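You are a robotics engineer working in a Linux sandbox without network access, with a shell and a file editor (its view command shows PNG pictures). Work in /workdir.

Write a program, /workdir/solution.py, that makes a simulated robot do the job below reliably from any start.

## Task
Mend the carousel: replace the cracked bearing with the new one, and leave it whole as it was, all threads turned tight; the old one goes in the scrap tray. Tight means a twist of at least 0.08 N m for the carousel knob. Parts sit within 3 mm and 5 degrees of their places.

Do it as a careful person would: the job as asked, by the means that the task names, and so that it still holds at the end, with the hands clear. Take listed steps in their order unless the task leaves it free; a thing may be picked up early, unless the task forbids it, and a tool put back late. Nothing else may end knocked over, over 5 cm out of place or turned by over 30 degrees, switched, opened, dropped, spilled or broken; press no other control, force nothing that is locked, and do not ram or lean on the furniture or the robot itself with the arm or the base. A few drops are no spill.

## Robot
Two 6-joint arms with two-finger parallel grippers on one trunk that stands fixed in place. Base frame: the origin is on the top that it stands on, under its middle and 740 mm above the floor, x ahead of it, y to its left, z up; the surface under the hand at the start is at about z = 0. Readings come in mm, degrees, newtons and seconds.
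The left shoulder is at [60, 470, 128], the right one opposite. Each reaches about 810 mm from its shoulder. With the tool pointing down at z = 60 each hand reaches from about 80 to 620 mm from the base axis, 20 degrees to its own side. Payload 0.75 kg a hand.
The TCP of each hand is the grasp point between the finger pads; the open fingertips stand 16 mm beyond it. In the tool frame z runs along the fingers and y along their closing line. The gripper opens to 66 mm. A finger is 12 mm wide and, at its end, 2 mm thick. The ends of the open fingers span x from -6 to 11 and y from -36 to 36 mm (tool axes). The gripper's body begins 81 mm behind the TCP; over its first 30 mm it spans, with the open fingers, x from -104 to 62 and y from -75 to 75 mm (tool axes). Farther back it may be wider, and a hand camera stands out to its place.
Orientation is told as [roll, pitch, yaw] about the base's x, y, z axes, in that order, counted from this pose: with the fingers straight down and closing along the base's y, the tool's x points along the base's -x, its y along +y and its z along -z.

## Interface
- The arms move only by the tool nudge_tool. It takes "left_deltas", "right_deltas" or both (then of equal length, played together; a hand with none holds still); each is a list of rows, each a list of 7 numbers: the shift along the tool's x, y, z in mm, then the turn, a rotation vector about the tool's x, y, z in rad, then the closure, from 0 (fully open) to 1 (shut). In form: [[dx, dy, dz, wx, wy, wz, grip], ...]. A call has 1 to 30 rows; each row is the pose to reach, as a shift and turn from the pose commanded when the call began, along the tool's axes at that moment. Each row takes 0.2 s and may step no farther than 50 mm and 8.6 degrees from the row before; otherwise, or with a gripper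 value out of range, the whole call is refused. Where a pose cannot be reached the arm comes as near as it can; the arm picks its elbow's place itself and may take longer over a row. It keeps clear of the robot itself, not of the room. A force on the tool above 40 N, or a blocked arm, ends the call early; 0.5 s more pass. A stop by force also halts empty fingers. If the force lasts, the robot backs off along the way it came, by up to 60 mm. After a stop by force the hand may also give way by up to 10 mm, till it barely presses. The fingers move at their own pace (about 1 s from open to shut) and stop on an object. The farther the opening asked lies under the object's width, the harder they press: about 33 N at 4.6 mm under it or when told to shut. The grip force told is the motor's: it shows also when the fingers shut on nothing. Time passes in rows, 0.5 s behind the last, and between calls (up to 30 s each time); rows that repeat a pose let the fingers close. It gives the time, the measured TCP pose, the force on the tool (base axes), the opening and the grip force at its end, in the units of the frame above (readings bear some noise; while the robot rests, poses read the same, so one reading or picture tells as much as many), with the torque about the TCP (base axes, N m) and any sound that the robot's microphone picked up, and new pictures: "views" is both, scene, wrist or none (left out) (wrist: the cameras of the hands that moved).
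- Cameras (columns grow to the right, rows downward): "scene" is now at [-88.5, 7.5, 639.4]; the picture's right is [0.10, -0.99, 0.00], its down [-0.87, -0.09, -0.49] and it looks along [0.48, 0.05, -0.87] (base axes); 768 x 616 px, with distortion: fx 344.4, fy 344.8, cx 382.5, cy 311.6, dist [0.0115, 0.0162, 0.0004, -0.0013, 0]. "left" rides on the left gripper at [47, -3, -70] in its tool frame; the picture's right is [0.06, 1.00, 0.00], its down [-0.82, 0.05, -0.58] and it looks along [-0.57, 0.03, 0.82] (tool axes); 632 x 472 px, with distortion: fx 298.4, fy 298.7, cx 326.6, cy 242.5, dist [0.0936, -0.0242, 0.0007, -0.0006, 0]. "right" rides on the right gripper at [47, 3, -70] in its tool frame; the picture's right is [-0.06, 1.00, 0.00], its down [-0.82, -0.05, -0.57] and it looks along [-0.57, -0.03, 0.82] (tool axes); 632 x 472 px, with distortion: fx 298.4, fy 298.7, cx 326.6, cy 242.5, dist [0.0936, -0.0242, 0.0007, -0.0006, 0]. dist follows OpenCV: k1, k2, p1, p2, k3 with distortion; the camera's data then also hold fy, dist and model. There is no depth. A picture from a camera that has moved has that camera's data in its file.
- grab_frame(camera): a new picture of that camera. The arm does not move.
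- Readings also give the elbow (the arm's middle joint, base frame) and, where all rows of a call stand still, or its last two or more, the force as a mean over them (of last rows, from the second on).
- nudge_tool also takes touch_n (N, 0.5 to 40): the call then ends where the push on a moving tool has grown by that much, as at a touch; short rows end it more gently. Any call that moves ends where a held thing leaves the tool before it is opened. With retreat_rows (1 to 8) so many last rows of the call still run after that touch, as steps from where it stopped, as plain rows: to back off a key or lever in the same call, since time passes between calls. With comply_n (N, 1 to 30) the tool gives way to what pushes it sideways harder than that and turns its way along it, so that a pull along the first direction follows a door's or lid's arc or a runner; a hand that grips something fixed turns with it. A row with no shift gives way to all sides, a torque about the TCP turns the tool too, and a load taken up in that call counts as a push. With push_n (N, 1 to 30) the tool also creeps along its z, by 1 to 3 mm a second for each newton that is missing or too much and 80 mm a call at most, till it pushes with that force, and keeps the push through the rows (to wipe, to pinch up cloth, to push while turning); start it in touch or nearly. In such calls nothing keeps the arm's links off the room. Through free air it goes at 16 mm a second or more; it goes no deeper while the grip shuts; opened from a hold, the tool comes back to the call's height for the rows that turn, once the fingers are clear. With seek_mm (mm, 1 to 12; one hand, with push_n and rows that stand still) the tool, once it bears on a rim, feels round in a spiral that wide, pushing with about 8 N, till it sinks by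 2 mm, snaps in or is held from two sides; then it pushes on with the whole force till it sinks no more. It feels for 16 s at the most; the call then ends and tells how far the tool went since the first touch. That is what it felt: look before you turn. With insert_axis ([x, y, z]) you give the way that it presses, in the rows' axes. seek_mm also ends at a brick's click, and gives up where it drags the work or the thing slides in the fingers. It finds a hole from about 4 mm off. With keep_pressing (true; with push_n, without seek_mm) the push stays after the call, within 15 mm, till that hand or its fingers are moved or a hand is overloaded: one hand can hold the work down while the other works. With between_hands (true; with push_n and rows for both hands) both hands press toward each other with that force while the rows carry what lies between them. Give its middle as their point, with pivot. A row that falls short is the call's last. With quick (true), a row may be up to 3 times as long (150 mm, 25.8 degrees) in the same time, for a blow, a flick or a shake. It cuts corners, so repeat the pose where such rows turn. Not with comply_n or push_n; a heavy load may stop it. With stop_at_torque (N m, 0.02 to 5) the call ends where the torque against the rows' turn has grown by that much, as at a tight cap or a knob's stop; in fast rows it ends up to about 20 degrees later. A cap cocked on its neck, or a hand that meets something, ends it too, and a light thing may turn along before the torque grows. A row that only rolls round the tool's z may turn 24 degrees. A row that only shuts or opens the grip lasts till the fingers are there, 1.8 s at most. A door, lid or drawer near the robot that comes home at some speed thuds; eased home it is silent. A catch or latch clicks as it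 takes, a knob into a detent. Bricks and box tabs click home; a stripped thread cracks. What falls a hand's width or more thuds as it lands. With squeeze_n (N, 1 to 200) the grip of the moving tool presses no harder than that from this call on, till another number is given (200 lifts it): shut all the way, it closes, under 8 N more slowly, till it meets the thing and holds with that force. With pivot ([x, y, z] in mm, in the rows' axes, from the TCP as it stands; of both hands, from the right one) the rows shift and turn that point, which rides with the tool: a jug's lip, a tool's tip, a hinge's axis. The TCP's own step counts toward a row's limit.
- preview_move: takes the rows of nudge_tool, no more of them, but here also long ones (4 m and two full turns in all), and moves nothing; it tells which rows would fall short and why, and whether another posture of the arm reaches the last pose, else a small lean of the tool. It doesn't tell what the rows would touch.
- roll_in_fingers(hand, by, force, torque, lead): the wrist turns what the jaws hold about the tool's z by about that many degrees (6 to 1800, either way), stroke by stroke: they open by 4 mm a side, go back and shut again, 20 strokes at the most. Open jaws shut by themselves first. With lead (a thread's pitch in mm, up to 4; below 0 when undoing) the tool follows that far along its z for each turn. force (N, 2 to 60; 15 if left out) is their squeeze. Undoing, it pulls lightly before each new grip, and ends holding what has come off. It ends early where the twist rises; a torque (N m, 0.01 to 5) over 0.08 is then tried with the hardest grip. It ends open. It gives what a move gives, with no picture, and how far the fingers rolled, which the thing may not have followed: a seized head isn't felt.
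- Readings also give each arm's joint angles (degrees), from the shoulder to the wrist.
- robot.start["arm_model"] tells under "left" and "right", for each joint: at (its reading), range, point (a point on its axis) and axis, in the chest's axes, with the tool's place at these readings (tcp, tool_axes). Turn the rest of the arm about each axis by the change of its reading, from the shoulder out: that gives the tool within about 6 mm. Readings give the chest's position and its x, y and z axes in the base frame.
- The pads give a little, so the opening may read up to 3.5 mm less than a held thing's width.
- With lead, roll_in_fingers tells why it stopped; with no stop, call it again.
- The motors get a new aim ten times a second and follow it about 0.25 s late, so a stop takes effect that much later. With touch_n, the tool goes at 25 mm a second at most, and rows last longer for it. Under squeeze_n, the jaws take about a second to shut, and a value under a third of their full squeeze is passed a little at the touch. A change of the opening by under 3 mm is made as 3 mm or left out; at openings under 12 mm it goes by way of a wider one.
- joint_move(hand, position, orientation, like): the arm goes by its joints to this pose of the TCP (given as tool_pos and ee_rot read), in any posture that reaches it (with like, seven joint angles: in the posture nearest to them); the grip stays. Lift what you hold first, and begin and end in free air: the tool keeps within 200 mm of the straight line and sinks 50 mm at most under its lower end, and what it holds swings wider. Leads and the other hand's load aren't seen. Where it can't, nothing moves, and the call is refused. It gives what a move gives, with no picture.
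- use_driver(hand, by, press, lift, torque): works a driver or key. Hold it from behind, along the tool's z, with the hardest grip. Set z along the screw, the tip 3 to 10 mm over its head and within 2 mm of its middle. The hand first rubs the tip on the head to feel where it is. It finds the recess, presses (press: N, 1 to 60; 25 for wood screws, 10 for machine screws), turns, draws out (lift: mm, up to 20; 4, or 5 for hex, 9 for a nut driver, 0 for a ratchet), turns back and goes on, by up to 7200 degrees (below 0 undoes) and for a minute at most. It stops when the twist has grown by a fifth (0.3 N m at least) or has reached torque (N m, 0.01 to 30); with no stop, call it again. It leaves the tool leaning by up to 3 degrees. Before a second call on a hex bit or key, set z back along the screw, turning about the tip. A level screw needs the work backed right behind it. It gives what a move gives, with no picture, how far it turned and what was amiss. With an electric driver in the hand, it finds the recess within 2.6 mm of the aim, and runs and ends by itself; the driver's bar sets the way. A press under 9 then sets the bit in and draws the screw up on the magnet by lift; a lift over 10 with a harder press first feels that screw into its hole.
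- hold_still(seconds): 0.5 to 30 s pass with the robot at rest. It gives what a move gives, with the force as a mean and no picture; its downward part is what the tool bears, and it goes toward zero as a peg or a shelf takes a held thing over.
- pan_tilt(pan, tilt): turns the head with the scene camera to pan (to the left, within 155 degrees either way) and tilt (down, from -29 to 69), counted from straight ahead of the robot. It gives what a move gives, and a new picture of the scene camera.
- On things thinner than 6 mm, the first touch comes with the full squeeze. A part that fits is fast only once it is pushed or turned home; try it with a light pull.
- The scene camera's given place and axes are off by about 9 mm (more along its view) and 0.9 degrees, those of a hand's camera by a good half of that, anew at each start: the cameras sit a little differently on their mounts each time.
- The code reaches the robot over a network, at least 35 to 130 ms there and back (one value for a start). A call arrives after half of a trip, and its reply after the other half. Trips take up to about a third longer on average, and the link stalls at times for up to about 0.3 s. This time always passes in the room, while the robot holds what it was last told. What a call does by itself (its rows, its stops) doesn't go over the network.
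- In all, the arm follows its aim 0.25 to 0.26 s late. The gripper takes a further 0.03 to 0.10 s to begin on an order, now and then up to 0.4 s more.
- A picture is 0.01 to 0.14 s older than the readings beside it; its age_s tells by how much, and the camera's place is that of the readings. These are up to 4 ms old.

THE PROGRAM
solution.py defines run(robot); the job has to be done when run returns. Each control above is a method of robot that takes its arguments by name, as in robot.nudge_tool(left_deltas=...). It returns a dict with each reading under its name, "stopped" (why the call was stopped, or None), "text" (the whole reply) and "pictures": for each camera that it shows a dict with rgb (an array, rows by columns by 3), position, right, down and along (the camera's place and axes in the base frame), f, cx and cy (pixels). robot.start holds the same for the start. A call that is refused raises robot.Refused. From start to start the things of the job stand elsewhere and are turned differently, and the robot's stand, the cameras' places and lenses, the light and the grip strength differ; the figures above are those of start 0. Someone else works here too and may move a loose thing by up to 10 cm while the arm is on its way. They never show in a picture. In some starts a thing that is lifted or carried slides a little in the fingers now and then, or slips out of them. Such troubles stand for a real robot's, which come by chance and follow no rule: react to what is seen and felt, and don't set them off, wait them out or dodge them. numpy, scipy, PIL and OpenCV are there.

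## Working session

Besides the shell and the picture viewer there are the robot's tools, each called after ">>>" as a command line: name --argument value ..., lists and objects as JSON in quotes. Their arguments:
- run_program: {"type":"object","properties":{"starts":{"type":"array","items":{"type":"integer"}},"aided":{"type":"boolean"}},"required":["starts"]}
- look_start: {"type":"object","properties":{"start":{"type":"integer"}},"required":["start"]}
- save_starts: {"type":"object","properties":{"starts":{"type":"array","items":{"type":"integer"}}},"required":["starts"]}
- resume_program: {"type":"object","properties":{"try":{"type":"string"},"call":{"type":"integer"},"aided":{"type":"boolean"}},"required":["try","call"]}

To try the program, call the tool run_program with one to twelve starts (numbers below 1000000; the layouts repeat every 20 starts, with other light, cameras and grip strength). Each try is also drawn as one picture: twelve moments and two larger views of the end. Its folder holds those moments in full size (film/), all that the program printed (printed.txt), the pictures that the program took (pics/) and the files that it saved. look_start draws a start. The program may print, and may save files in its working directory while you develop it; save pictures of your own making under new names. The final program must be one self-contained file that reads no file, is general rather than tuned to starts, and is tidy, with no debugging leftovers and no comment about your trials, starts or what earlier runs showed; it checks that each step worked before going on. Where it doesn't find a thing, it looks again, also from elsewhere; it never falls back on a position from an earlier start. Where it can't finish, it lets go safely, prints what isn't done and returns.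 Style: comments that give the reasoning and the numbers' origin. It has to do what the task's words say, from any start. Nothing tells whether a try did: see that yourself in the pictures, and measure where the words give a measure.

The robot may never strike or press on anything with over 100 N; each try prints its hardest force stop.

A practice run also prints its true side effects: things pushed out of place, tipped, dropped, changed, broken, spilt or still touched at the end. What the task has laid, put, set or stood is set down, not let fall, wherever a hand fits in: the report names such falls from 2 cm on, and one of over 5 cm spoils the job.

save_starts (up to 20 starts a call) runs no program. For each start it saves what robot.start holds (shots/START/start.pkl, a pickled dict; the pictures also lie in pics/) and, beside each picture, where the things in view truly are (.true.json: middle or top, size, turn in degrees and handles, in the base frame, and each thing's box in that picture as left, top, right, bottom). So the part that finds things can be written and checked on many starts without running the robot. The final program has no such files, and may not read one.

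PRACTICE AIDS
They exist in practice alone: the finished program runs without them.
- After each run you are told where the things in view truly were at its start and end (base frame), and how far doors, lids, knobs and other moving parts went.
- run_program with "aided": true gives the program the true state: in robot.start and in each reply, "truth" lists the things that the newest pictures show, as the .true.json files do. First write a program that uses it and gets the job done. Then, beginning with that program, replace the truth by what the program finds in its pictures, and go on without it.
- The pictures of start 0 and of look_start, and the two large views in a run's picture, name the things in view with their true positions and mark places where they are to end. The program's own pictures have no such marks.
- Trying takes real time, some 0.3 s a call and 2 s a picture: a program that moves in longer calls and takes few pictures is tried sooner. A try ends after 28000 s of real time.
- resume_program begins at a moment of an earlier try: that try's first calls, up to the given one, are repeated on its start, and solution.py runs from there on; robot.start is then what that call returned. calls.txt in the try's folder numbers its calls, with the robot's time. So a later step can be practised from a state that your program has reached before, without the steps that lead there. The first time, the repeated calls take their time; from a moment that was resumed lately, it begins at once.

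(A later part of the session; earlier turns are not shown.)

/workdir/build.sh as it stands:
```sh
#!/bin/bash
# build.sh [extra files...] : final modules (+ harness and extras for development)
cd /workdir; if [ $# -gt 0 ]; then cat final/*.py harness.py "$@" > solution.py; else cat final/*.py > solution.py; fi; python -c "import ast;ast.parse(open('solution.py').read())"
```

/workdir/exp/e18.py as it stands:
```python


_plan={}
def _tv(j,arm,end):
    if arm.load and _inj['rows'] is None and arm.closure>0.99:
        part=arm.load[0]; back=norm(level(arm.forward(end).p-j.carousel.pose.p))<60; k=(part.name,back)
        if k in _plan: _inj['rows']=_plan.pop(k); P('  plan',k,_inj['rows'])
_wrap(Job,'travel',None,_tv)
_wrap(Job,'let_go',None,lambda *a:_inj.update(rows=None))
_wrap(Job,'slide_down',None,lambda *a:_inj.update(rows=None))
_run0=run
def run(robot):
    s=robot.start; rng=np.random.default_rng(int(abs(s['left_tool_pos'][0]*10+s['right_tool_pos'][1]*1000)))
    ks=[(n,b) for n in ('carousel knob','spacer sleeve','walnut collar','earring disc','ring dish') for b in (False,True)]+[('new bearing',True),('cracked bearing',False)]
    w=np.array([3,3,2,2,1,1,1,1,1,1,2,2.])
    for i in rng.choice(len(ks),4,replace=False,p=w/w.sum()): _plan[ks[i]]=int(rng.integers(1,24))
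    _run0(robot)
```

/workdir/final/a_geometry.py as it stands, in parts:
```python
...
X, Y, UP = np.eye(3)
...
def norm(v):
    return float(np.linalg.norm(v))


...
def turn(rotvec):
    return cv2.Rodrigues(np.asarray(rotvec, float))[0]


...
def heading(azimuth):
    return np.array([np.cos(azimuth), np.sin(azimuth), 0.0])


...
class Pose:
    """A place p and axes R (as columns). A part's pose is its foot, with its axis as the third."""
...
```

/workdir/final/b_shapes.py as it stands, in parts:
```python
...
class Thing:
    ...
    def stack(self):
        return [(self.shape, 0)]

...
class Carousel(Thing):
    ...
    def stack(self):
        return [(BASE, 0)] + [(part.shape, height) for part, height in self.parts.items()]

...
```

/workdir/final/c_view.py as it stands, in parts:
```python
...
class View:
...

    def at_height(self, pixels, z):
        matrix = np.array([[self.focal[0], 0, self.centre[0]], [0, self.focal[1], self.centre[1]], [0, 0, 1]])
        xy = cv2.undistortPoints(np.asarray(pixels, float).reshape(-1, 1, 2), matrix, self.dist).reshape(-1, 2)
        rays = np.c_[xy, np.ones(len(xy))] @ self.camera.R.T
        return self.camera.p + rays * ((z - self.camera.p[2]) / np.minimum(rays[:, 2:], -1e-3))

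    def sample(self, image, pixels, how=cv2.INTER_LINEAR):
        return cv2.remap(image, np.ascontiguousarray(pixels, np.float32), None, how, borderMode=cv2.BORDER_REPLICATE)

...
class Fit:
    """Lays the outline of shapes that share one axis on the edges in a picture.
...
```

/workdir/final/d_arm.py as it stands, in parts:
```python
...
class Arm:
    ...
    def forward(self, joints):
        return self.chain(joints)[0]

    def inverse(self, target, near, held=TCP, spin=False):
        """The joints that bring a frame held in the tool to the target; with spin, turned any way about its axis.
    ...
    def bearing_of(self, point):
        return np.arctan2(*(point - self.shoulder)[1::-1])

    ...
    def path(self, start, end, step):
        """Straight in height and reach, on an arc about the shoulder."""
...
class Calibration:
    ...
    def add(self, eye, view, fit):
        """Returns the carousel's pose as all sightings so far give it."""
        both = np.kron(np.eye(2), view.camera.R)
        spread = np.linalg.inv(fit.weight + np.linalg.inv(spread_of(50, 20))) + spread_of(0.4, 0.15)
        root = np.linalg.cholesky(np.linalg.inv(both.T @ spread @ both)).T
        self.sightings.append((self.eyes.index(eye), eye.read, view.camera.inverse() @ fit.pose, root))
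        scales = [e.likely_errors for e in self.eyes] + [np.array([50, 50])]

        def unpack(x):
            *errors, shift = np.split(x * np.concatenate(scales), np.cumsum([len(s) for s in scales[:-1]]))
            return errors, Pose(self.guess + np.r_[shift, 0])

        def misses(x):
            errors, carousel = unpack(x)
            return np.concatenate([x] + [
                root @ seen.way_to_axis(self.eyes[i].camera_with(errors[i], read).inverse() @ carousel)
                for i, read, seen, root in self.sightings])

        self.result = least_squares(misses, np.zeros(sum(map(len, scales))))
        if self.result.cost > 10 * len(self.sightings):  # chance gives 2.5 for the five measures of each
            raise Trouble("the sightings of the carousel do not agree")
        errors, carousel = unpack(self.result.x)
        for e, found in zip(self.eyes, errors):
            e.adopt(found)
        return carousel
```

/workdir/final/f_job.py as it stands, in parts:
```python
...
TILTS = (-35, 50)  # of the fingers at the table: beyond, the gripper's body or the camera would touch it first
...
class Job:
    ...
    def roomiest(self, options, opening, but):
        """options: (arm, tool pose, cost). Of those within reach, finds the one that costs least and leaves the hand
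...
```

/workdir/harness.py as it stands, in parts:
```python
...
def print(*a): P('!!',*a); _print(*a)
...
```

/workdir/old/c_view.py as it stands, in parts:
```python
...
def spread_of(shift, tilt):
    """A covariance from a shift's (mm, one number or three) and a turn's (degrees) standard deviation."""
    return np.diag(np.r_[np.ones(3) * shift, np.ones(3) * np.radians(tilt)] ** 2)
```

```bash
cd /workdir && sed -n 346,700p final/f_job.py; cat harness.py exp/none.py
```

```text
    def pick_up(self, arm, part, stance, held):
        part.tries.append(arm.forward(stance).R)
        pose = self.reach_round(arm, part, 0, stance, held, part.width + SLACK)
        arm.load = part, self.grip(arm, part, pose)
        part.stands, part.side = False, None
        arm.go(arm.inverse(arm.tool + 20 * UP, arm.aim), step=12, free=False)
        self.check_hold(arm)
        part.tries.clear()

    def pull_off(self, part):
        arm, pose = part.arm, self.reach_spindle(part)
        held = self.unscrew(arm) if part is self.knob else self.grip(arm, part, pose)
        if part is self.old:
            self.break_loose(arm)
        arm.load = part, held
        del self.carousel.parts[part]
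        self.lift_off_spindle(arm)
        self.check_hold(arm)

    def touch_down(self, arm, ground, held, complaint):
        arm.settle(arm.inverse(ground.raised(8), arm.aim, held, spin=True), held, within=2)
        if arm.lower(ground, held, np.arange(4, -14, -2)) is None:
            raise Trouble(complaint)

    def hold_down(self, arm):
        """Presses the base onto the table with the open fingertips, near its middle, where it cannot tip.
        Leaning this far back, the hand leaves room for the other one."""
        tips = Pose([9.2, 0, 15.6], upright_in_tool(50))
        arm.open_to(FULL_OPENING)
        self.overview(arm, self.carousel)
        top = self.carousel.pose.raised(25) + -35 * heading(arm.bearing_of(self.carousel.pose.p))
        self.travel(arm, arm.solve(top.raised(15), tips, spin=True))
        self.touch_down(arm, top, tips, "the fingers did not meet the base")
        arm.exert(arm.joints, -25 * UP)

    def break_loose(self, arm):
        """Pulls harder and harder until the held part gives, then no more."""
        joints, z = arm.joints, arm.tool.p[2]
        for force in range(4, 35, 2):
            arm.exert(joints, force * UP)
            if arm.tool.p[2] - z > 5:
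                return arm.relax()
        raise Trouble("the cracked bearing does not come loose")

    def set_down(self, arm, place=None, tilts=TILTS, slack=SLACK):
        """Sets the held part down, as nearly upright as these tilts of the fingers allow; without a place, on a free spot."""
        def sole():
            R = upright_in_tool(np.clip(tilt_for(arm.load[1]), *tilts))
            return Pose(arm.load[1].p - part.shape.depth(R[:, 2] @ arm.load[1].R) * R[:, 2], R)

        part = arm.load[0]
        ground = Pose(self.free_spot(arm, part, tilt_for(sole())) if place is None else place)
        stance, _ = self.stance(arm, ground.p, sole(), part.width + slack, part)
        if stance is None:
            raise Trouble(f"the place for the {part.name} is out of the {arm.hand} arm's reach")
        self.travel(arm, arm.inverse(ground.raised(35), stance, sole(), spin=True))
        self.check_hold(arm, insist=False)
        self.touch_down(arm, ground, sole(), f"the {part.name} did not meet the ground")
        middle = (arm.tool @ arm.load[1]).raised(part.shape.height / 2).p
        part.side = np.arctan2(-arm.tool.R[0, 1], arm.tool.R[1, 1])
        self.let_go(arm, part.width + slack)
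        arm.open_to(FULL_OPENING)
        place = level(middle) + ground.p * UP
        fit = self.recognise(arm, part, place)
        # From here, a part that lies would be seen end on, and so could be taken to lie the other way round.
        part.pose, part.stands = fit.pose, fit.quality > 0.55 and fit.pose.leaning() < 12
        if not (part.stands or self.shows_at(part, place)):
            raise Trouble(f"the {part.name} is not where it was set down")

    def lay_aside(self, part):
        self.use(part.arm)
        self.pull_off(part)
        self.set_down(part.arm, self.spots.pop(part, None))

    def scrap(self, arm):
        """Lays the old bearing on the tray's floor, with the fingers nearly upright so that the hand clears the rim."""
        self.overview(arm, self.tray)
        self.set_down(arm, level(self.tray.pose.p) + TRAY.wall * UP, tilts=(0, 25), slack=9)
        if not self.in_tray(self.old):
            raise Trouble("the cracked bearing is not in the tray")

    def fetch(self, part):
        """Takes a part in whatever way it lies, and sets it on a free spot, righted as far as the hand can tilt."""
        pose, options = part.pose, []
        waist = pose.raised(part.waist if pose.leaning() > 30 else part.grip).p
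        waist[2] = max(waist[2], pose.p[2] - part.shape.depth(pose.R[2]) + 10)  # the fingertips reach 8 mm farther down
        for arm in self.arms:
            # The jaws close across the part's axis.
            across = np.arctan2(pose.axis[1], pose.axis[0]) + np.array([0, np.pi])
            for bearing in across if 30 < pose.leaning() < 150 else arm.bearing_of(waist) + np.radians(np.arange(-90, 91, 22.5)):
                for tilt in (-35, -20, 0, 25, 45):
                    R = turn(bearing * UP) @ upright_in_tool(tilt).T
                    tool = Pose(waist - R @ PADS, R)
                    needed = tilt_for(tool.inverse() @ pose)
                    cost = 0.4 * abs(needed - np.clip(needed, *TILTS)) + 3 * norm(heading(bearing) - heading(arm.bearing_of(waist)))
                    cost += 5 * (arm is not part.arm) + 10 * sum(norm(R - failed) < 0.2 for failed in part.tries)
                    options.append((arm, tool, cost))
        arm, stance, _ = self.roomiest(options, part.width + SLACK, part)
        if stance is None:
            raise Trouble(f"the {part.name} is out of reach")
        self.pick_up(self.use(arm), part, stance, arm.forward(stance).inverse() @ pose)
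        needed = tilt_for(arm.load[1])
        if abs(needed - np.clip(needed, *TILTS)) < 16:
            return self.set_down(arm)
        tilt = np.clip(needed - 90 * np.sign(needed), *TILTS)  # set down aslant it would tumble away, so it goes on its side
        self.set_down(arm, self.free_spot(arm, part, *TILTS), tilts=(tilt, tilt))

    def make_handy(self, part):
        """Returns the joints with which a part's arm takes it; if it has fallen over or stands awkwardly, moves it first.
        Taken from the side that it was set down from, it goes back on the spindle turned as it was."""
        for _ in range(4):
            stance, room = self.stance(part.arm, part.pose.p, part.held, part.width + SLACK, part, part.side)
            if part.pose.leaning() < 12 and room > 3.5 and len(part.tries) < 3:
                return stance
            self.fetch(part)
        raise Trouble(f"the {part.name} cannot be stood up")

    # The spindle.

    def sway_in(self, arm):
        """A part that has caught on a chamfer slides in when it is pushed sideways, with less than the 4 N that
        would move the base. Returns whether it sank."""
        aim, joints, z, out = arm.aim, arm.joints, arm.tool.p[2], heading(arm.bearing_of(arm.tool.p))
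        side = np.cross(UP, out)
        for push in [strength * (way - 3 * UP) for strength in (1.4, 2.6) for way in (side, -side, -out, out)]:
            arm.exert(joints, push)
            if arm.tool.p[2] < z - 1.8:
                break
        arm.go(aim, step=8, free=False)
        return arm.tool.p[2] < z - 1.5

    def slide_down(self, arm, axis, seat, margin):
        """Lowers the held part over the spindle: in short steps over the stud and the shoulder under it (at 148 mm),
        and again near the seat. Returns whether it came to rest on the axis, no more than margin above the seat."""
        held = self.check_hold(arm)
        # A move may end 6 mm low, and a part that met the stud while the hand settles would drag the base along.
        arm.settle(arm.inverse(axis.raised(SPINDLE_TOP + 8), arm.aim, held, spin=True), held, within=0.8)
        heights = np.r_[SPINDLE_TOP + 3.5, np.arange(SPINDLE_TOP, 140, -2.5), np.arange(138, seat, -7)]
        heights = iter(np.r_[heights[heights > seat + 3], seat + np.arange(2, -13, -2)])
        while (foot := arm.lower(axis, held, heights)) is not None:
            if foot < seat + margin or not self.sway_in(arm) or norm(axis.into((arm.tool @ held).p)[:2]) > 6:
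                return foot < seat + margin
        return False

    def slide_on(self, arm, part):
        for aside in AIMS:
            if self.slide_down(arm, self.carousel.pose + aside, part.seat, 4 if part is self.new else 2):
                return
            self.lift_off_spindle(arm)
        raise Trouble(f"the {part.name} does not go onto the spindle")

    def press_home(self, arm):
        """The bearing is a tight fit."""
        arm.exert(arm.joints, -26 * UP)
        self.pressed = True

    def put_on(self, part):
        stance = self.make_handy(part)
        arm = self.use(part.arm)
        # The spindle is looked at first, from where the hand will be: a held dish or disc would hide it.
        self.overview(arm, self.carousel)
        self.over_spindle(arm, part.held)
        self.sight(arm, self.carousel, spread_of([1.5, 1.5, 1], 0.4))
        self.pick_up(arm, part, stance, part.held)
        self.over_spindle(arm, arm.load[1])
        if part is self.knob:
            return self.start_thread(arm)
        self.slide_on(arm, part)
        if part is self.new:
            self.press_home(arm)
        self.let_go(arm)
        if not self.shows_on_spindle(part, part.seat):
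            raise Trouble(f"the {part.name} is not on its seat")

    # The knob's thread.

    def comes_off(self, arm):
        """Pulls on the held knob with less than the 12 N that the base weighs, and no harder than it takes to be sure."""
        joints, z = arm.joints, arm.tool.p[2]
        for force in (3.5, 6, 8.5):
            arm.exert(joints, force * UP)
            rise = arm.tool.p[2] - z
            if not 0.5 < rise < 3.5:
                break
        if 0.5 < rise < 3.5:
            arm.exert(joints, -2 * UP)
        arm.relax()
        return rise >= 3.5

    def regrip(self, arm, roll, squeeze):
        """Takes the knob anew at this roll, centred by the camera: off centre, a stroke would walk the base about."""
        arm.open_to(50)
        arm.roll_to(roll)
        if not self.shows_on_spindle(self.knob, self.carousel.parts[self.knob]):
            raise Trouble("the knob is not on the spindle")
        pose = self.carousel.pose.raised(self.carousel.parts[self.knob])
        arm.settle(arm.inverse(pose, arm.aim, self.knob.held, spin=True), self.knob.held, within=0.7)
        held = self.grip(arm, self.knob, pose, squeeze)
        arm.relax()
        return held

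    def unscrew(self, arm):
        """Returns the knob's pose in the tool once it is off its thread. That takes some seven turns."""
        for _ in range(14):
            held = self.regrip(arm, STROKE, 30)
            arm.roll_to(-STROKE)
            if self.comes_off(arm):
                return held
        raise Trouble("the knob does not come off")

    def start_thread(self, arm):
        """Turns the held knob onto the stud, and keeps hold of it until it stays on against a pull."""
        for aside in AIMS:
            arm.roll_to(-STROKE)
            # The thread takes the stud from 0.8 mm off at most. Seen at one roll, knob and stud share the camera's error.
            self.sight(arm, self.carousel, spread_of([1.5, 1.5, 1], 0.4))
            # If it rests on the stud's end, a sway would push it off; the turn may still bring it in.
            self.slide_down(arm, self.carousel.pose + aside, THREAD_START, margin=10)
            if arm.roll_to(STROKE, pace=11, stop_at_torque=0.1):  # binding so soon, it is cocked
                arm.roll_to(-STROKE)
            arm.relax()
            self.sight(arm, self.carousel, spread_of([4, 4, 1], 0.5))
            if norm(self.carousel.pose.into((arm.tool @ arm.load[1]).p)[:2]) > 7:  # beside the stud it is 11 mm off
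                raise Trouble("the knob has missed the stud")
            if not self.comes_off(arm):
                self.carousel.parts[self.knob] = THREAD_START - 1
                return self.let_go(arm)
            self.lift_off_spindle(arm)
        raise Trouble("the knob's thread does not catch")

    def tighten(self, arm):
        """Turns the knob down, and then on by single degrees, each of which adds at most 0.17 N m, until the twist is
        well over the 0.08 N m asked. The light grip slips at 0.2 to 0.5 N m, which spares the thread."""
        self.reach_spindle(self.knob)
        friction, squeeze = [], 22
        for _ in range(14):
            self.regrip(arm, -STROKE, squeeze)
            if not arm.roll_to(STROKE, pace=7, stop_at_torque=0.1):
                friction.append(arm.twist)
                continue
            if self.carousel.parts[self.knob] > self.knob.seat + 2.5:  # a stroke takes it down by 0.8 mm
                self.lay_aside(self.knob)
                raise Trouble("the knob was cocked on its thread")
            twists = [0]
            while len(twists) < 18 and twists[-1] < 0.22:
                arm.roll_to(arm.roll + 1)
                twists.append(arm.twist - np.median(friction or 0.06))
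            if twists[-1] >= 0.22 or np.median(twists[-5:]) > 0.12:
                self.tight = True
                return self.let_go(arm)
            squeeze += 4
        raise Trouble("the knob does not get tight")

    # The whole.

    def clear_hands(self):
        """Brings both hands to rest, empty, from wherever a step has left them."""
        for arm in sorted(self.arms, key=self.holds):
            if arm.aim is not None:
                if self.holds(arm):
                    self.put_back(arm)
                elif arm.tool.p[2] < TRAVEL_HEIGHT - 10:
                    self.let_go(arm, arm.opening + 12)
                self.rest(arm)
            arm.load = None
            arm.anchor(self.resting(arm))
            arm.open_to(FULL_OPENING)

    def put_back(self, arm):
        foot = self.carousel.pose.into((arm.tool @ arm.load[1]).p)
        arm.relax()
        if norm(foot[:2]) < 10 and foot[2] < SPINDLE_TOP + 10:
            self.lift_off_spindle(arm)
        self.set_down(arm)

    def mend(self):
        """Goes on from whatever is done already."""
        parts = self.carousel.parts
        while self.old in parts and len(parts) > 1:
            self.lay_aside(list(parts)[-1])
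        if self.old in parts:
            self.hold_down(self.use(self.holder))
            self.pull_off(self.old)
            self.let_go(self.holder)
            self.scrap(self.use(self.old.arm))
        elif not self.in_tray(self.old):
            stance = self.make_handy(self.old)
            self.pick_up(self.use(self.old.arm), self.old, stance, self.old.held)
            self.scrap(self.old.arm)
        if self.new in parts and not self.pressed:
            self.grip(self.use(self.new.arm), self.new, self.reach_spindle(self.new))
            self.press_home(self.new.arm)
            self.let_go(self.new.arm)
        for part in self.parts[1 + len(parts):]:
            self.put_on(part)
        if not self.tight:
            self.tighten(self.use(self.knob.arm))

    def inspect(self):
        """A last look at the knob, which is down only if everything under it is, and into the tray."""
        self.hover(self.use(self.knob.arm), self.carousel)
        if not self.shows_on_spindle(self.knob, self.knob.seat) or self.carousel.parts[self.knob] > self.knob.seat + 2:
            self.tight = False
            raise Trouble("the knob is not down")
        arm = self.use(self.old.arm)
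        self.overview(arm, self.tray)
        self.sight(arm, self.old, spread_of([6, 6, 1.5], 0.5))
        if not self.in_tray(self.old):
            raise Trouble("the cracked bearing is not in the tray")
        self.rest(arm)

    def undone(self):
        steps = ["the cracked bearing is not in the scrap tray"] * (not self.in_tray(self.old))
        steps += [f"the {part.name} is not on the carousel" for part in self.parts[1:] if part not in self.carousel.parts]
        return steps + ["the knob is not turned tight on the mended carousel"] * (not self.tight)


def run(robot):
    job, troubles = Job(robot), []
    while len(troubles) < 40 and max(map(troubles.count, troubles), default=0) < 6:
        try:
            job.clear_hands()
            if not job.calibrated:
                job.calibrate()
            job.take_stock()
            job.mend()
            job.inspect()
            print("The carousel is mended, and the cracked bearing is in the scrap tray.")
            return
        except (Trouble, robot.Refused) as trouble:
            print(f"Trouble: {trouble}.")
            troubles.append(str(trouble))
    for _ in range(3):
        try:
            job.clear_hands()
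            break
        except (Trouble, robot.Refused) as trouble:
            print(f"Trouble: {trouble}.")
    print("Not done: " + "; ".join(job.undone() or ["the last check of the work"]) + ".")


# ======== dev harness ========
import sys as _sys, pickle as _pickle, traceback as _tb, os as _os
_sys.path.insert(0,'/workdir')
import dev as _dev
_print=print; _log=open('dev.txt','w'); _R=[None]; _fits=[]
def P(*a):
    _print(_R[0].n if _R[0] else 0,*a,file=_log); _log.flush()
class Rec:
    def __init__(s,robot,run=None,upto=0,replay=True):
        s.r=robot; s.old=_dev.load(f'/workdir/runs/{run}/log.pkl')[:upto+1] if run else [('start',{},robot.start)]
        s.log=s.old[:1] if replay else list(s.old); s.start=s.old[0][2]; s.last=s.log[-1][2]; s.Refused=robot.Refused; s.T={}; _R[0]=s
        for s.n,l in enumerate(s.log): s.note(l[2])
    def note(s,o):
        for t in o.get('truth',[]) or []:
            t['n']=s.n; s.T[t['name']]=t
    def __getattr__(s,n):
        f=getattr(s.r,n)
        def g(**k):
            o=s.old[s.n+1][2] if s.n+1<len(s.old) else f(**k); s.log.append((n,k,_small(o))); s.n+=1; s.note(o)
            if 'left_tool_pos' in o: s.last=o
            if o.get('stopped'): P('   [stop]',o['stopped'])
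            for ln in o.get('text','').split('\n'):
                if 'sound' in ln.lower() or 'heard' in ln.lower(): P('   [snd]',ln)
            return o
        return g
    def true(s,nm):
        return [(t['centre'],t['yaw'],t['tilt'],t['n']) for k,t in s.T.items() if nm in k and 'centre' in t]
    def save(s,name='log.pkl'):
        _pickle.dump([(n,k,_small(o)) for n,k,o in s.log],open(name,'wb'))
def _small(o):
    return dict(o,pictures={c:dict(p,rgb=cv2.imencode('.png',p['rgb'][:,:,::-1])[1] if p['rgb'].ndim==3 else p['rgb']) for c,p in o.get('pictures',{}).items()})
def _wrap(cls,name,after=None,before=None):
    if not hasattr(cls,name): return
    f=getattr(cls,name)
    def g(self,*a,**k):
        b=before(self,*a,**k) if before else None
        r=f(self,*a,**k)
        if after: after(self,r,b,*a,**k)
        return r
    setattr(cls,name,g)
def _lean(ax): return np.degrees(ax[:2])
def _fit_done(f,r,b,view,stack,pose,spread,others=()):
    f.guess=pose; _fits[:]=[g for g in _fits[-25:] if g.view is f.view]+[f]
_wrap(Fit,'__init__',_fit_done)
def _keep(f,tag):
    _os.makedirs('fits',exist_ok=True)
    cv2.imwrite(f'fits/{_R[0].n:04d}_{tag}.jpg',_dev.label(_dev.overlay(f.view,[f],2,flip=f.view.rgb.shape[1]<700),f'{_R[0].n} {tag} q={f.quality:.2f}'),[1,85])
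def _tr(nm): return _R[0].true('base' if nm=='carousel' else nm)
def _F(a): return np.array(_R[0].last[a.hand+'_ft_force'])
def _refit(j,r,b,arm,thing,*a):
    f=r or _fits[-1]; P('  sight',arm.hand[0],thing.name,f'q={f.quality:.2f}',f.pose.p,'d',f.pose.p-f.guess.p,'lean',_lean(f.pose.axis),_tr(thing.name)); _keep(f,thing.name.split()[-1])
_wrap(Job,'refit',_refit)
def _recog(j,f,b,arm,part,place):
    P('  recog',arm.hand[0],part.name,f'q={f.quality:.2f} s={f.score:.2f} col={unlike_in_fit(f,part) if f.quality else 9:.1f}',f.pose.raised(part.shape.height/2).p,'at',place,'lean',round(f.pose.leaning()),_tr(part.name)); _keep(f,'recog')
_wrap(Job,'recognise',_recog)
_wrap(Job,'roomiest',lambda j,r,b,o,op,but:P('  room',r[0] and r[0].hand[0],round(r[2],1),r[0] and np.round(np.degrees(r[1])),r[0] and 'tilt %.0f'%(180-r[0].forward(r[1]).leaning())))
_wrap(Survey,'places',lambda s,r,b,part,*x:P('  places',part.name,[p.round().tolist() for p in r],_tr(part.name)))
_hold=Job.check_hold
def check_hold(self,arm,*a,**k):
    del _fits[:]; part,held=arm.load
    try: return _hold(self,arm,*a,**k)
    finally:
        P('  hold',part.name,'w',arm.opening,'q',np.round([f.quality for f in _fits],2),'in',held.p-part.held.p,'d',arm.load[1].p-held.p,round(float(np.degrees(held.way_to_axis(arm.load[1])[4])),1),'at',(arm.tool@arm.load[1]).p,_tr(part.name))
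        if _fits: _keep(max(_fits,key=lambda f:f.quality),'hold')
Job.check_hold=check_hold
_wrap(Job,'shows_on_spindle',lambda j,r,b,part,h:(P('  height',part.name,r,round(j.carousel.pose.into(_fits[-1].pose.p)[2],1),f'q={_fits[-1].quality:.2f}',_tr(part.name)),_keep(_fits[-1],'height')))
_wrap(Survey,'find',lambda s,r,b,thing,*x:(P('  find',thing.name,r and (round(r.quality,2),r.pose.p,r.pose.axis),_tr(thing.name)),r and _keep(r,'find')))
def _settled(a,r,n,end,held=TCP,within=0): 
    m=(a.tool@held).way_to_axis(a.forward(end)@held); P('  settle',_R[0].n-n,m[:3],np.degrees(m[3:]),'q',np.round(np.degrees(a.read)))
_wrap(Arm,'settle',_settled,lambda *a,**k:_R[0].n)
_wrap(Arm,'lower',lambda a,r,b,target,held,*x,**k:P('  lower',r and round(r,1),'rel',target.into((a.tool@held).p),'at',(a.tool@held).p,'aim',(a.forward(a.aim)@held).p,'F',_F(a)))
_wrap(Arm,'roll_to',lambda a,r,b,d,*x,**k:P('  roll',round(d),r,'w',a.opening,a.tool.p,'twist',round(a.twist,2),'F',_F(a),_tr('knob')))
_wrap(Job,'comes_off',lambda j,r,z,a,*x:P('  comes_off',r,round(a.tool.p[2]-z,1)),lambda j,a,*x:a.tool.p[2])
_wrap(Job,'break_loose',lambda j,r,n,a:P('  loose at',2+2*(_R[0].n-n-1)),lambda *a:_R[0].n)
_wrap(Calibration,'add',lambda c,r,b,eye,view,fit:(P('  cal',getattr(eye,'hand','head'),f'q={fit.quality:.2f}',r.p,'cost',round(c.result.cost,1),np.degrees(eye.offsets) if hasattr(eye,'offsets') else eye.errors,_tr('carousel')),_keep(fit,'cal')))
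class _Pk(_pickle.Pickler):
    def persistent_id(s,o): return 'robot' if isinstance(o,Rec) else next((k for k in ('BASE','BEARING','DISH','SPACER','DISC','COLLAR','KNOB','TRAY') if o is globals()[k]),None)
    def reducer_override(s,o):
        if type(o).__name__ in ('Job','Arm','Head','Pose','Thing','Part','Carousel'): return _dev.make,(type(o).__name__,),o.__dict__
        return NotImplemented
class _Up(_pickle.Unpickler):
    def persistent_load(s,k): return _R[0] if k=='robot' else globals()[k]
def snap(j):
    _os.makedirs('snap',exist_ok=True); _Pk(open(f'snap/{_R[0].n}.pkl','wb')).dump(j)
def resume(robot,run,n):
    r=Rec(robot,run,n,False); _dev.G=globals(); return r,_Up(open(f'/workdir/runs/{run}/snap/{n}.pkl','rb')).load()
for _n in ('lay_aside','put_on','tighten','clear_hands','hold_down','inspect','fetch'): _wrap(Job,_n,None,lambda j,*a,**k:snap(j))
_wrap(Arm,'go',lambda a,r,b,end,step=0,free=True:None if free else P('      go',a.forward(a.aim).p,'lag',a.tool.p-a.forward(a.aim).p,'F',_F(a)))
def brief(a):
    o=_R[0].last; h=a.hand; return f"tool {a.tool.p} aim {a.forward(a.aim).p} r {o[h+'_ee_rot']} F {o[h+'_ft_force']} T {o[h+'_ft_torque']} w {a.opening}"
for _n in ('pull_off','pick_up','set_down','scrap','put_on','start_thread','tighten','clear_hands','put_back','locate','inspect','hold_down','fetch','look_for','back_on_spindle'):
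    _wrap(Job,_n,None,lambda j,*a,_n=_n,**k:P('==',_n,*[x.name for x in a if isinstance(x,Thing)],f"t={_R[0].last['t']:.0f}"))
_wrap(Job,'free_spot',lambda j,r,b,arm,part,*tilt:P('  spot',part.name,r))
_wrap(Job,'sway_in',lambda j,r,n,a:P('  sway',r,_R[0].n-n),lambda j,a:_R[0].n)
def print(*a): P('!!',*a); _print(*a)
_run=run
def run(robot):
    r=Rec(robot)
    try: _run(r)
    except Exception: P(_tb.format_exc()[-900:])
    finally: r.save()
def go_on(robot,name,n,prep=None):
    """resumes the real run loop from a snapshot"""
    global Job
    r,j=resume(robot,name,n); J=Job
    try:
        if prep: prep(r,j)
        class _J:
            def __new__(c,robot): return j
        ch,ts=j.clear_hands,j.take_stock; first=[1]
        j.clear_hands=lambda:None if first else ch()
        j.take_stock=lambda:(first.pop(),j.__dict__.pop('clear_hands'),j.__dict__.pop('take_stock')) if first else ts()
        _run.__globals__['Job']=_J; _Pk.job=J; _run(r)
    except Exception: P(_tb.format_exc()[-900:])
    finally: r.save()
_inj={'rows':None}
_send=Arm.send
def send(a,rows,**k):
    """injects a slip after _inj['rows'] rows of carrying"""
    if _inj['rows'] is None or a.load is None or a.closure<0.99 or k: return _send(a,rows,**k)
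    n=_inj['rows']; _inj['rows']-=len(rows)
    if n>=len(rows): return _send(a,rows,**k)
    _inj['rows']=None; rows=list(rows)+[rows[-1]]*3; op=float(max(0,1-(a.opening+14)/66)); part,held=a.load
    a.take(a.robot.nudge_tool(**{a.hand+'_deltas':[[*map(float,r),1.0 if i<n else op] for i,r in enumerate(rows[:min(n+4,30)])]}))
    P('!! injected slip',part.name,'near',(a.tool@held).p)
    a.take(a.robot.nudge_tool(**{a.hand+'_deltas':[[0,0,0,0,0,0,1.0]]}))
    a.take(a.robot.joint_move(hand=a.hand,position=_R[0].last[a.hand+'_tool_pos'],orientation=_R[0].last[a.hand+'_ee_rot']))
    a.aim,a.sent,a.way=a.joints,a.read.copy(),np.zeros(6)
    raise Trouble('the held thing left the tool (injected)')
Arm.send=send
```

```bash
cd /workdir && cp -r final final_bak6 && python - <<'E'
import re
p='final/d_arm.py'; s=open(p).read()
s=s.replace("self.result = least_squares","result = least_squares").replace("if self.result.cost","if result.cost").replace("unpack(self.result.x)","unpack(result.x)")
open(p,'w').write(s)
p='harness.py'; s=open(p).read()
s=s.replace("'cost',round(c.result.cost,1),","")
open(p,'w').write(s)
p='final/a_geometry.py'; s=open(p).read()
doc='''"""Replaces the cracked bearing of the carousel.

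From the bottom up, the carousel's spindle carries the bearing, a dish, a spacer, a disc and a collar, and on top
the knob is screwed on. The knob is unscrewed and the parts are laid aside. One hand holds the base down while
the other pulls the old bearing off, lays it in the tray and presses the new one on. Then the parts go back in
their order, and the knob is turned tight.

The bores leave 0.6 mm of play, while the arms' readings are off by several mm and degrees. So the arms are first
calibrated against the carousel, and each part is measured by the hand's camera, both before it is taken and once
it is held. The job keeps track of where every part is; after any trouble it frees its hands, looks for what is
lost and goes on from there.

Lengths are in mm, forces in N and twists in N m. Tilts and rolls are in degrees, other angles in radians.
"""
'''
if not s.startswith('"""'):
    s=doc+s
open(p,'w').write(s)
E
./build.sh && awk '{ if (length($0)>130) print FILENAME": "FNR": "length($0) }' solution.py; python -m pyflakes solution.py 2>&1 | head; python - <<'E'
import ast,re,collections
src=open('/workdir/solution.py').read()
t=ast.parse(src)
names=[n.name for n in ast.walk(t) if isinstance(n,(ast.FunctionDef,ast.ClassDef))]
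names+= [x.id for n in t.body if isinstance(n,ast.Assign) for tg in n.targets for x in ast.walk(tg) if isinstance(x,ast.Name)]
names+= [n.attr for n in ast.walk(t) if isinstance(n,ast.Attribute) and isinstance(n.ctx,ast.Store)]
for n in sorted(set(names)):
    if len(re.findall(r'\b'+n+r'\b',src))<2 and not n.startswith('__'): print('unused',n)
print(max(map(len,src.split('\n'))))
E
./build.sh exp/none.py
```

```text
solution.py: 695: 131
solution.py: 1068: 132
solution.py: 1206: 133
solution.py: 1416: 132
python3.13: No module named pyflakes
unused at_height
133
```

```bash
cd /workdir && grep -n "at_height" -r t/*.py harness.py dev.py exp/e18.py | head; for n in 695 1068 1206 1416; do sed -n ${n}p solution.py; done
```

```text
t/fall3.py:19:        place=v.at_height([[rng.uniform(150,480),rng.uniform(60,220)]],max(0,a.tool.p[2]-100))[0]; j.bodies=lambda but:[]
            path.append(joints - joints * rest + self.inverse(Pose(a + t * (b - a), self.forward(joints * rest).R), joints * rest))
        return self.roomiest([(arm, Pose(place, turn((bearing + np.radians(aside)) * UP)) @ held.inverse(), 0.1 * abs(aside - best))
        self.carousel.pose = calibration.add(self.head, view, Fit(view, self.carousel.stack(), self.carousel.pose, spread_of(20, 2)))
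                    cost = 0.4 * abs(needed - np.clip(needed, *TILTS)) + 3 * norm(heading(bearing) - heading(arm.bearing_of(waist)))
```

```bash
cd /workdir && python - <<'E'
import re
def sub(p,a,b):
    s=open(p).read(); assert s.count(a)==1,(p,a); open(p,'w').write(s.replace(a,b))
s=open('final/c_view.py').read()
i=s.index("    def at_height"); j=s.index("    def sample")
open('final/c_view.py','w').write(s[:i]+s[j:])
sub('final/d_arm.py',"""            path.append(joints - joints * rest + self.inverse(Pose(a + t * (b - a), self.forward(joints * rest).R), joints * rest))
""","""            unswung = joints * rest
            path.append(joints - unswung + self.inverse(Pose(a + t * (b - a), self.forward(unswung).R), unswung))
""")
sub('final/f_job.py',"""        return self.roomiest([(arm, Pose(place, turn((bearing + np.radians(aside)) * UP)) @ held.inverse(), 0.1 * abs(aside - best))
                              for aside in (best, 0, -20, 20, -40, 40, -60, 60)], opening, but)[1:]
""","""        options = [(arm, Pose(place, turn((bearing + np.radians(aside)) * UP)) @ held.inverse(), 0.1 * abs(aside - best))
                   for aside in (best, 0, -20, 20, -40, 40, -60, 60)]
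        return self.roomiest(options, opening, but)[1:]
""")
sub('final/f_job.py',"""        self.carousel.pose = calibration.add(self.head, view, Fit(view, self.carousel.stack(), self.carousel.pose, spread_of(20, 2)))
""","""        fit = Fit(view, self.carousel.stack(), self.carousel.pose, spread_of(20, 2))
        self.carousel.pose = calibration.add(self.head, view, fit)
""")
sub('final/f_job.py',"""                    cost = 0.4 * abs(needed - np.clip(needed, *TILTS)) + 3 * norm(heading(bearing) - heading(arm.bearing_of(waist)))
""","""                    cost = 0.4 * abs(needed - np.clip(needed, *TILTS))
                    cost += 3 * norm(heading(bearing) - heading(arm.bearing_of(waist)))
""")
E
./build.sh exp/none.py
```

```text
(no output)
```

>>> run_program --starts '[80,81,82,83,84,85,86,87,88,89]' --aided true

```text
start 80: the program ran to its end; ended at 1276 s after 794 calls; force stops 0; side effects: none; picture: runs/033_start80/film.png
truly, at the start (base frame, mm): new bearing middle [239.0, -128.0, 8.0], turned -87.0 degrees; ring dish middle [300.0, 150.0, 63.0], turned -90.0 degrees; earring disc middle [300.0, 150.0, 124.0], turned -90.0 degrees; walnut collar middle [300.0, 150.0, 142.0], turned -90.0 degrees; carousel knob middle [300.0, 150.0, 162.0], turned -90.0 degrees; scrap top [354.0, -14.0, 4.0], turned 162.0 degrees; marble carousel base middle [300.0, 150.0, 79.0], turned -90.0 degrees; leaflet middle [590.0, 154.0, 133.0], turned -95.0 degrees; scrap tray middle [354.0, -14.0, 15.0], turned 162.0 degrees; ball of yarn middle [640.0, -410.0, 39.0], turned -78.0 degrees
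truly, at the end (base frame, mm): ring dish middle [301.0, 150.0, 63.0], turned -91.0 degrees; earring disc middle [301.0, 150.0, 124.0], turned -94.0 degrees; walnut collar middle [301.0, 150.0, 142.0], turned -91.0 degrees; carousel knob middle [301.0, 151.0, 162.0], turned 143.0 degrees; cracked bearing middle [358.0, -7.0, 12.0], turned -106.0 degrees; scrap top [355.0, -13.0, 4.0], turned 162.0 degrees; marble carousel base middle [301.0, 151.0, 79.0], turned -89.0 degrees; ball of yarn middle [640.0, -410.0, 39.0], turned -78.0 degrees
Trouble: the right arm was stopped: stopped in row 11 (right hand): the held thing left the tool; the commanded pose is now the measured one.
The carousel is mended, and the cracked bearing is in the scrap tray.

start 81: the program ran to its end; ended at 1279 s after 772 calls; force stops 0; side effects: none; picture: runs/033_start81/film.png
truly, at the start (base frame, mm): new bearing middle [290.0, -34.0, 8.0], turned 26.0 degrees; ring dish middle [300.0, 100.0, 63.0], turned -90.0 degrees; earring disc middle [300.0, 100.0, 124.0], turned -90.0 degrees; walnut collar middle [300.0, 100.0, 142.0], turned -90.0 degrees; carousel knob middle [300.0, 100.0, 162.0], turned -90.0 degrees; scrap top [306.0, -177.0, 4.0], turned -72.0 degrees; marble carousel base middle [300.0, 100.0, 79.0], turned -90.0 degrees; scrap tray middle [306.0, -177.0, 15.0], turned -72.0 degrees; leaflet middle [536.0, 149.0, 133.0], turned -94.0 degrees
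truly, at the end (base frame, mm): ring dish middle [296.0, 101.0, 63.0], turned -95.0 degrees; earring disc middle [296.0, 101.0, 124.0], turned -95.0 degrees; walnut collar middle [296.0, 101.0, 142.0], turned -100.0 degrees; carousel knob middle [296.0, 101.0, 162.0], turned 136.0 degrees; cracked bearing middle [315.0, -176.0, 12.0], turned -136.0 degrees; scrap top [307.0, -174.0, 4.0], turned -72.0 degrees; scrap tray middle [307.0, -174.0, 15.0], turned -72.0 degrees; ball of yarn middle [640.0, -460.0, 39.0], turned -78.0 degrees
Trouble: the earring disc is not where it was.
The carousel is mended, and the cracked bearing is in the scrap tray.

start 82: the program ran to its end; ended at 1281 s after 787 calls; force stops 0; side effects: none; picture: runs/033_start82/film.png
truly, at the start (base frame, mm): new bearing middle [338.0, 22.0, 8.0], turned -17.0 degrees; ring dish middle [250.0, 150.0, 63.0], turned -90.0 degrees; earring disc middle [250.0, 150.0, 124.0], turned -90.0 degrees; walnut collar middle [250.0, 150.0, 142.0], turned -90.0 degrees; carousel knob middle [250.0, 150.0, 162.0], turned -90.0 degrees; scrap top [196.0, -132.0, 4.0], turned 135.0 degrees; marble carousel base middle [250.0, 150.0, 79.0], turned -90.0 degrees; scrap tray middle [196.0, -132.0, 15.0], turned 135.0 degrees; leaflet middle [526.0, 248.0, 133.0], turned -92.0 degrees
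truly, at the end (base frame, mm): ring dish middle [251.0, 150.0, 63.0], turned -100.0 degrees; earring disc middle [252.0, 151.0, 124.0], turned -89.0 degrees; walnut collar middle [252.0, 151.0, 142.0], turned -89.0 degrees; carousel knob middle [252.0, 151.0, 162.0], turned 124.0 degrees; cracked bearing middle [199.0, -124.0, 12.0], turned -116.0 degrees; scrap top [197.0, -130.0, 4.0], turned 135.0 degrees; leaflet middle [526.0, 248.0, 133.0], turned -92.0 degrees; ball of yarn middle [590.0, -410.0, 39.0], turned -78.0 degrees; marble carousel base middle [252.0, 151.0, 79.0], turned -90.0 degrees
The carousel is mended, and the cracked bearing is in the scrap tray.

start 83: the program ran to its end; ended at 1211 s after 750 calls; force stops 0; side effects: none; picture: runs/033_start83/film.png
truly, at the start (base frame, mm): new bearing middle [273.0, -37.0, 8.0], turned 97.0 degrees; ring dish middle [300.0, 100.0, 63.0], turned -90.0 degrees; earring disc middle [300.0, 100.0, 124.0], turned -90.0 degrees; walnut collar middle [300.0, 100.0, 142.0], turned -90.0 degrees; carousel knob middle [300.0, 100.0, 162.0], turned -90.0 degrees; scrap top [446.0, -117.0, 4.0], turned -103.0 degrees; marble carousel base middle [300.0, 100.0, 79.0], turned -90.0 degrees; leaflet middle [558.0, 202.0, 133.0], turned -83.0 degrees; scrap tray middle [446.0, -117.0, 15.0], turned -103.0 degrees
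truly, at the end (base frame, mm): ring dish middle [301.0, 99.0, 63.0], turned -92.0 degrees; earring disc middle [301.0, 98.0, 124.0], turned -91.0 degrees; walnut collar middle [301.0, 99.0, 142.0], turned -92.0 degrees; carousel knob middle [301.0, 99.0, 162.0], turned 144.0 degrees; cracked bearing middle [450.0, -117.0, 12.0], turned -162.0 degrees; scrap top [447.0, -116.0, 4.0], turned -103.0 degrees; leaflet middle [558.0, 202.0, 133.0], turned -83.0 degrees; ball of yarn middle [640.0, -460.0, 39.0], turned -78.0 degrees
The carousel is mended, and the cracked bearing is in the scrap tray.

start 84: the program ran to its end; ended at 1186 s after 743 calls; force stops 0; side effects: none; picture: runs/033_start84/film.png
truly, at the start (base frame, mm): new bearing middle [95.0, -120.0, 8.0], turned 8.0 degrees; ring dish middle [200.0, 50.0, 63.0], turned -90.0 degrees; earring disc middle [200.0, 50.0, 124.0], turned -90.0 degrees; walnut collar middle [200.0, 50.0, 142.0], turned -90.0 degrees; carousel knob middle [200.0, 50.0, 162.0], turned -90.0 degrees; scrap top [247.0, -132.0, 4.0], turned -15.0 degrees; leaflet middle [448.0, 47.0, 133.0], turned -92.0 degrees; marble carousel base middle [200.0, 50.0, 79.0], turned -90.0 degrees; scrap tray middle [247.0, -132.0, 15.0], turned -15.0 degrees
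truly, at the end (base frame, mm): ring dish middle [200.0, 51.0, 63.0], turned -90.0 degrees; earring disc middle [199.0, 51.0, 124.0], turned -89.0 degrees; walnut collar middle [199.0, 51.0, 142.0], turned -87.0 degrees; carousel knob middle [199.0, 52.0, 162.0], turned 118.0 degrees; cracked bearing middle [246.0, -126.0, 12.0], turned -112.0 degrees; scrap top [249.0, -129.0, 4.0], turned -15.0 degrees; ball of yarn middle [540.0, -510.0, 39.0], turned -78.0 degrees; thread spool middle [540.0, 590.0, 22.0], turned -90.0 degrees; thread spool middle [540.0, 650.0, 22.0], turned -90.0 degrees
The carousel is mended, and the cracked bearing is in the scrap tray.

start 85: the program ran to its end; ended at 1187 s after 742 calls; force stops 0; side effects: none; picture: runs/033_start85/film.png
truly, at the start (base frame, mm): new bearing middle [230.0, -18.0, 8.0], turned -137.0 degrees; ring dish middle [250.0, 100.0, 63.0], turned -90.0 degrees; earring disc middle [250.0, 100.0, 124.0], turned -90.0 degrees; walnut collar middle [250.0, 100.0, 142.0], turned -90.0 degrees; carousel knob middle [250.0, 100.0, 162.0], turned -90.0 degrees; scrap top [344.0, -162.0, 4.0], turned -106.0 degrees; scrap tray middle [344.0, -162.0, 15.0], turned -106.0 degrees; leaflet middle [502.0, 211.0, 133.0], turned -99.0 degrees; marble carousel base middle [250.0, 100.0, 79.0], turned -90.0 degrees
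truly, at the end (base frame, mm): ring dish middle [250.0, 100.0, 63.0], turned -88.0 degrees; earring disc middle [250.0, 100.0, 124.0], turned -88.0 degrees; walnut collar middle [249.0, 100.0, 142.0], turned -86.0 degrees; carousel knob middle [249.0, 100.0, 162.0], turned 141.0 degrees; cracked bearing middle [349.0, -161.0, 12.0], turned -174.0 degrees; scrap top [345.0, -161.0, 4.0], turned -106.0 degrees; leaflet middle [502.0, 211.0, 133.0], turned -99.0 degrees; ball of yarn middle [590.0, -460.0, 39.0], turned -78.0 degrees; scrap tray middle [345.0, -161.0, 15.0], turned -106.0 degrees; thread spool middle [590.0, 640.0, 22.0], turned -90.0 degrees
The carousel is mended, and the cracked bearing is in the scrap tray.

start 86: the program ran to its end; ended at 1291 s after 769 calls; force stops 0; side effects: none; picture: runs/033_start86/film.png
truly, at the start (base frame, mm): new bearing middle [288.0, -287.0, 8.0], turned 45.0 degrees; ring dish middle [250.0, 0.0, 63.0], turned -90.0 degrees; earring disc middle [250.0, 0.0, 124.0], turned -90.0 degrees; walnut collar middle [250.0, 0.0, 142.0], turned -90.0 degrees; carousel knob middle [250.0, 0.0, 162.0], turned -90.0 degrees; scrap top [260.0, -161.0, 4.0], turned 9.0 degrees; scrap tray middle [260.0, -161.0, 15.0], turned 9.0 degrees; marble carousel base middle [250.0, 0.0, 79.0], turned -90.0 degrees; thread spool middle [590.0, 540.0, 22.0], turned -90.0 degrees; thread spool middle [590.0, 600.0, 22.0], turned -90.0 degrees
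truly, at the end (base frame, mm): ring dish middle [240.0, 3.0, 63.0], turned -100.0 degrees; earring disc middle [241.0, 3.0, 124.0], turned -99.0 degrees; walnut collar middle [240.0, 3.0, 142.0], turned -101.0 degrees; carousel knob middle [241.0, 3.0, 162.0], turned -71.0 degrees; cracked bearing middle [258.0, -151.0, 12.0], turned -71.0 degrees; scrap top [261.0, -158.0, 4.0], turned 8.0 degrees; ball of yarn middle [590.0, -560.0, 39.0], turned -78.0 degrees; thread spool middle [590.0, 540.0, 22.0], turned -90.0 degrees; scrap tray middle [261.0, -158.0, 15.0], turned 8.0 degrees; thread spool middle [590.0, 600.0, 22.0], turned -90.0 degrees
Trouble: the carousel knob is not where it was.
The carousel is mended, and the cracked bearing is in the scrap tray.

start 87: the program ran to its end; ended at 1152 s after 724 calls; force stops 0; side effects: none; picture: runs/033_start87/film.png
truly, at the start (base frame, mm): new bearing middle [220.0, -125.0, 8.0], turned -8.0 degrees; ring dish middle [300.0, 150.0, 63.0], turned -90.0 degrees; earring disc middle [300.0, 150.0, 124.0], turned -90.0 degrees; walnut collar middle [300.0, 150.0, 142.0], turned -90.0 degrees; carousel knob middle [300.0, 150.0, 162.0], turned -90.0 degrees; scrap top [330.0, -55.0, 4.0], turned -68.0 degrees; marble carousel base middle [300.0, 150.0, 79.0], turned -90.0 degrees; scrap tray middle [330.0, -55.0, 15.0], turned -68.0 degrees; leaflet middle [606.0, 103.0, 133.0], turned -89.0 degrees; ball of yarn middle [640.0, -410.0, 39.0], turned -78.0 degrees
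truly, at the end (base frame, mm): ring dish middle [301.0, 149.0, 63.0], turned -92.0 degrees; earring disc middle [301.0, 149.0, 124.0], turned -94.0 degrees; walnut collar middle [301.0, 148.0, 142.0], turned -91.0 degrees; carousel knob middle [301.0, 149.0, 162.0], turned 141.0 degrees; cracked bearing middle [337.0, -52.0, 12.0], turned -128.0 degrees; scrap top [331.0, -54.0, 4.0], turned -68.0 degrees; marble carousel base middle [301.0, 149.0, 79.0], turned -91.0 degrees; ball of yarn middle [640.0, -410.0, 39.0], turned -78.0 degrees
The carousel is mended, and the cracked bearing is in the scrap tray.

start 88: the program ran to its end; ended at 1276 s after 766 calls; force stops 0; side effects: none; picture: runs/033_start88/film.png
truly, at the start (base frame, mm): new bearing middle [88.0, -200.0, 8.0], turned -148.0 degrees; ring dish middle [250.0, 50.0, 63.0], turned -90.0 degrees; earring disc middle [250.0, 50.0, 124.0], turned -90.0 degrees; walnut collar middle [250.0, 50.0, 142.0], turned -90.0 degrees; carousel knob middle [250.0, 50.0, 162.0], turned -90.0 degrees; scrap top [314.0, -151.0, 4.0], turned 98.0 degrees; marble carousel base middle [250.0, 50.0, 79.0], turned -90.0 degrees; scrap tray middle [314.0, -151.0, 15.0], turned 98.0 degrees; leaflet middle [518.0, 57.0, 133.0], turned -80.0 degrees
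truly, at the end (base frame, mm): ring dish middle [242.0, 53.0, 63.0], turned -93.0 degrees; earring disc middle [243.0, 53.0, 124.0], turned -92.0 degrees; walnut collar middle [243.0, 54.0, 142.0], turned -91.0 degrees; carousel knob middle [243.0, 54.0, 162.0], turned 121.0 degrees; cracked bearing middle [315.0, -148.0, 12.0], turned -129.0 degrees; scrap top [315.0, -150.0, 4.0], turned 98.0 degrees; ball of yarn middle [590.0, -510.0, 39.0], turned -78.0 degrees; thread spool middle [590.0, 590.0, 22.0], turned -90.0 degrees; scrap tray middle [315.0, -150.0, 15.0], turned 98.0 degrees
The carousel is mended, and the cracked bearing is in the scrap tray.

start 89: the program ran to its end; ended at 1301 s after 779 calls; force stops 0; side effects: none; picture: runs/033_start89/film.png
truly, at the start (base frame, mm): new bearing middle [276.0, -57.0, 8.0], turned -76.0 degrees; ring dish middle [300.0, 100.0, 63.0], turned -90.0 degrees; earring disc middle [300.0, 100.0, 124.0], turned -90.0 degrees; walnut collar middle [300.0, 100.0, 142.0], turned -90.0 degrees; carousel knob middle [300.0, 100.0, 162.0], turned -90.0 degrees; scrap top [129.0, -38.0, 4.0], turned 77.0 degrees; leaflet middle [495.0, 191.0, 133.0], turned -88.0 degrees; marble carousel base middle [300.0, 100.0, 79.0], turned -90.0 degrees; scrap tray middle [129.0, -38.0, 15.0], turned 77.0 degrees
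truly, at the end (base frame, mm): ring dish middle [300.0, 99.0, 63.0], turned -94.0 degrees; earring disc middle [300.0, 99.0, 124.0], turned -90.0 degrees; walnut collar middle [300.0, 99.0, 142.0], turned -101.0 degrees; carousel knob middle [300.0, 100.0, 162.0], turned 140.0 degrees; cracked bearing middle [122.0, -35.0, 12.0], turned -22.0 degrees; scrap top [129.0, -37.0, 4.0], turned 77.0 degrees; leaflet middle [495.0, 191.0, 133.0], turned -88.0 degrees; ball of yarn middle [640.0, -460.0, 39.0], turned -78.0 degrees
The carousel is mended, and the cracked bearing is in the scrap tray.
```

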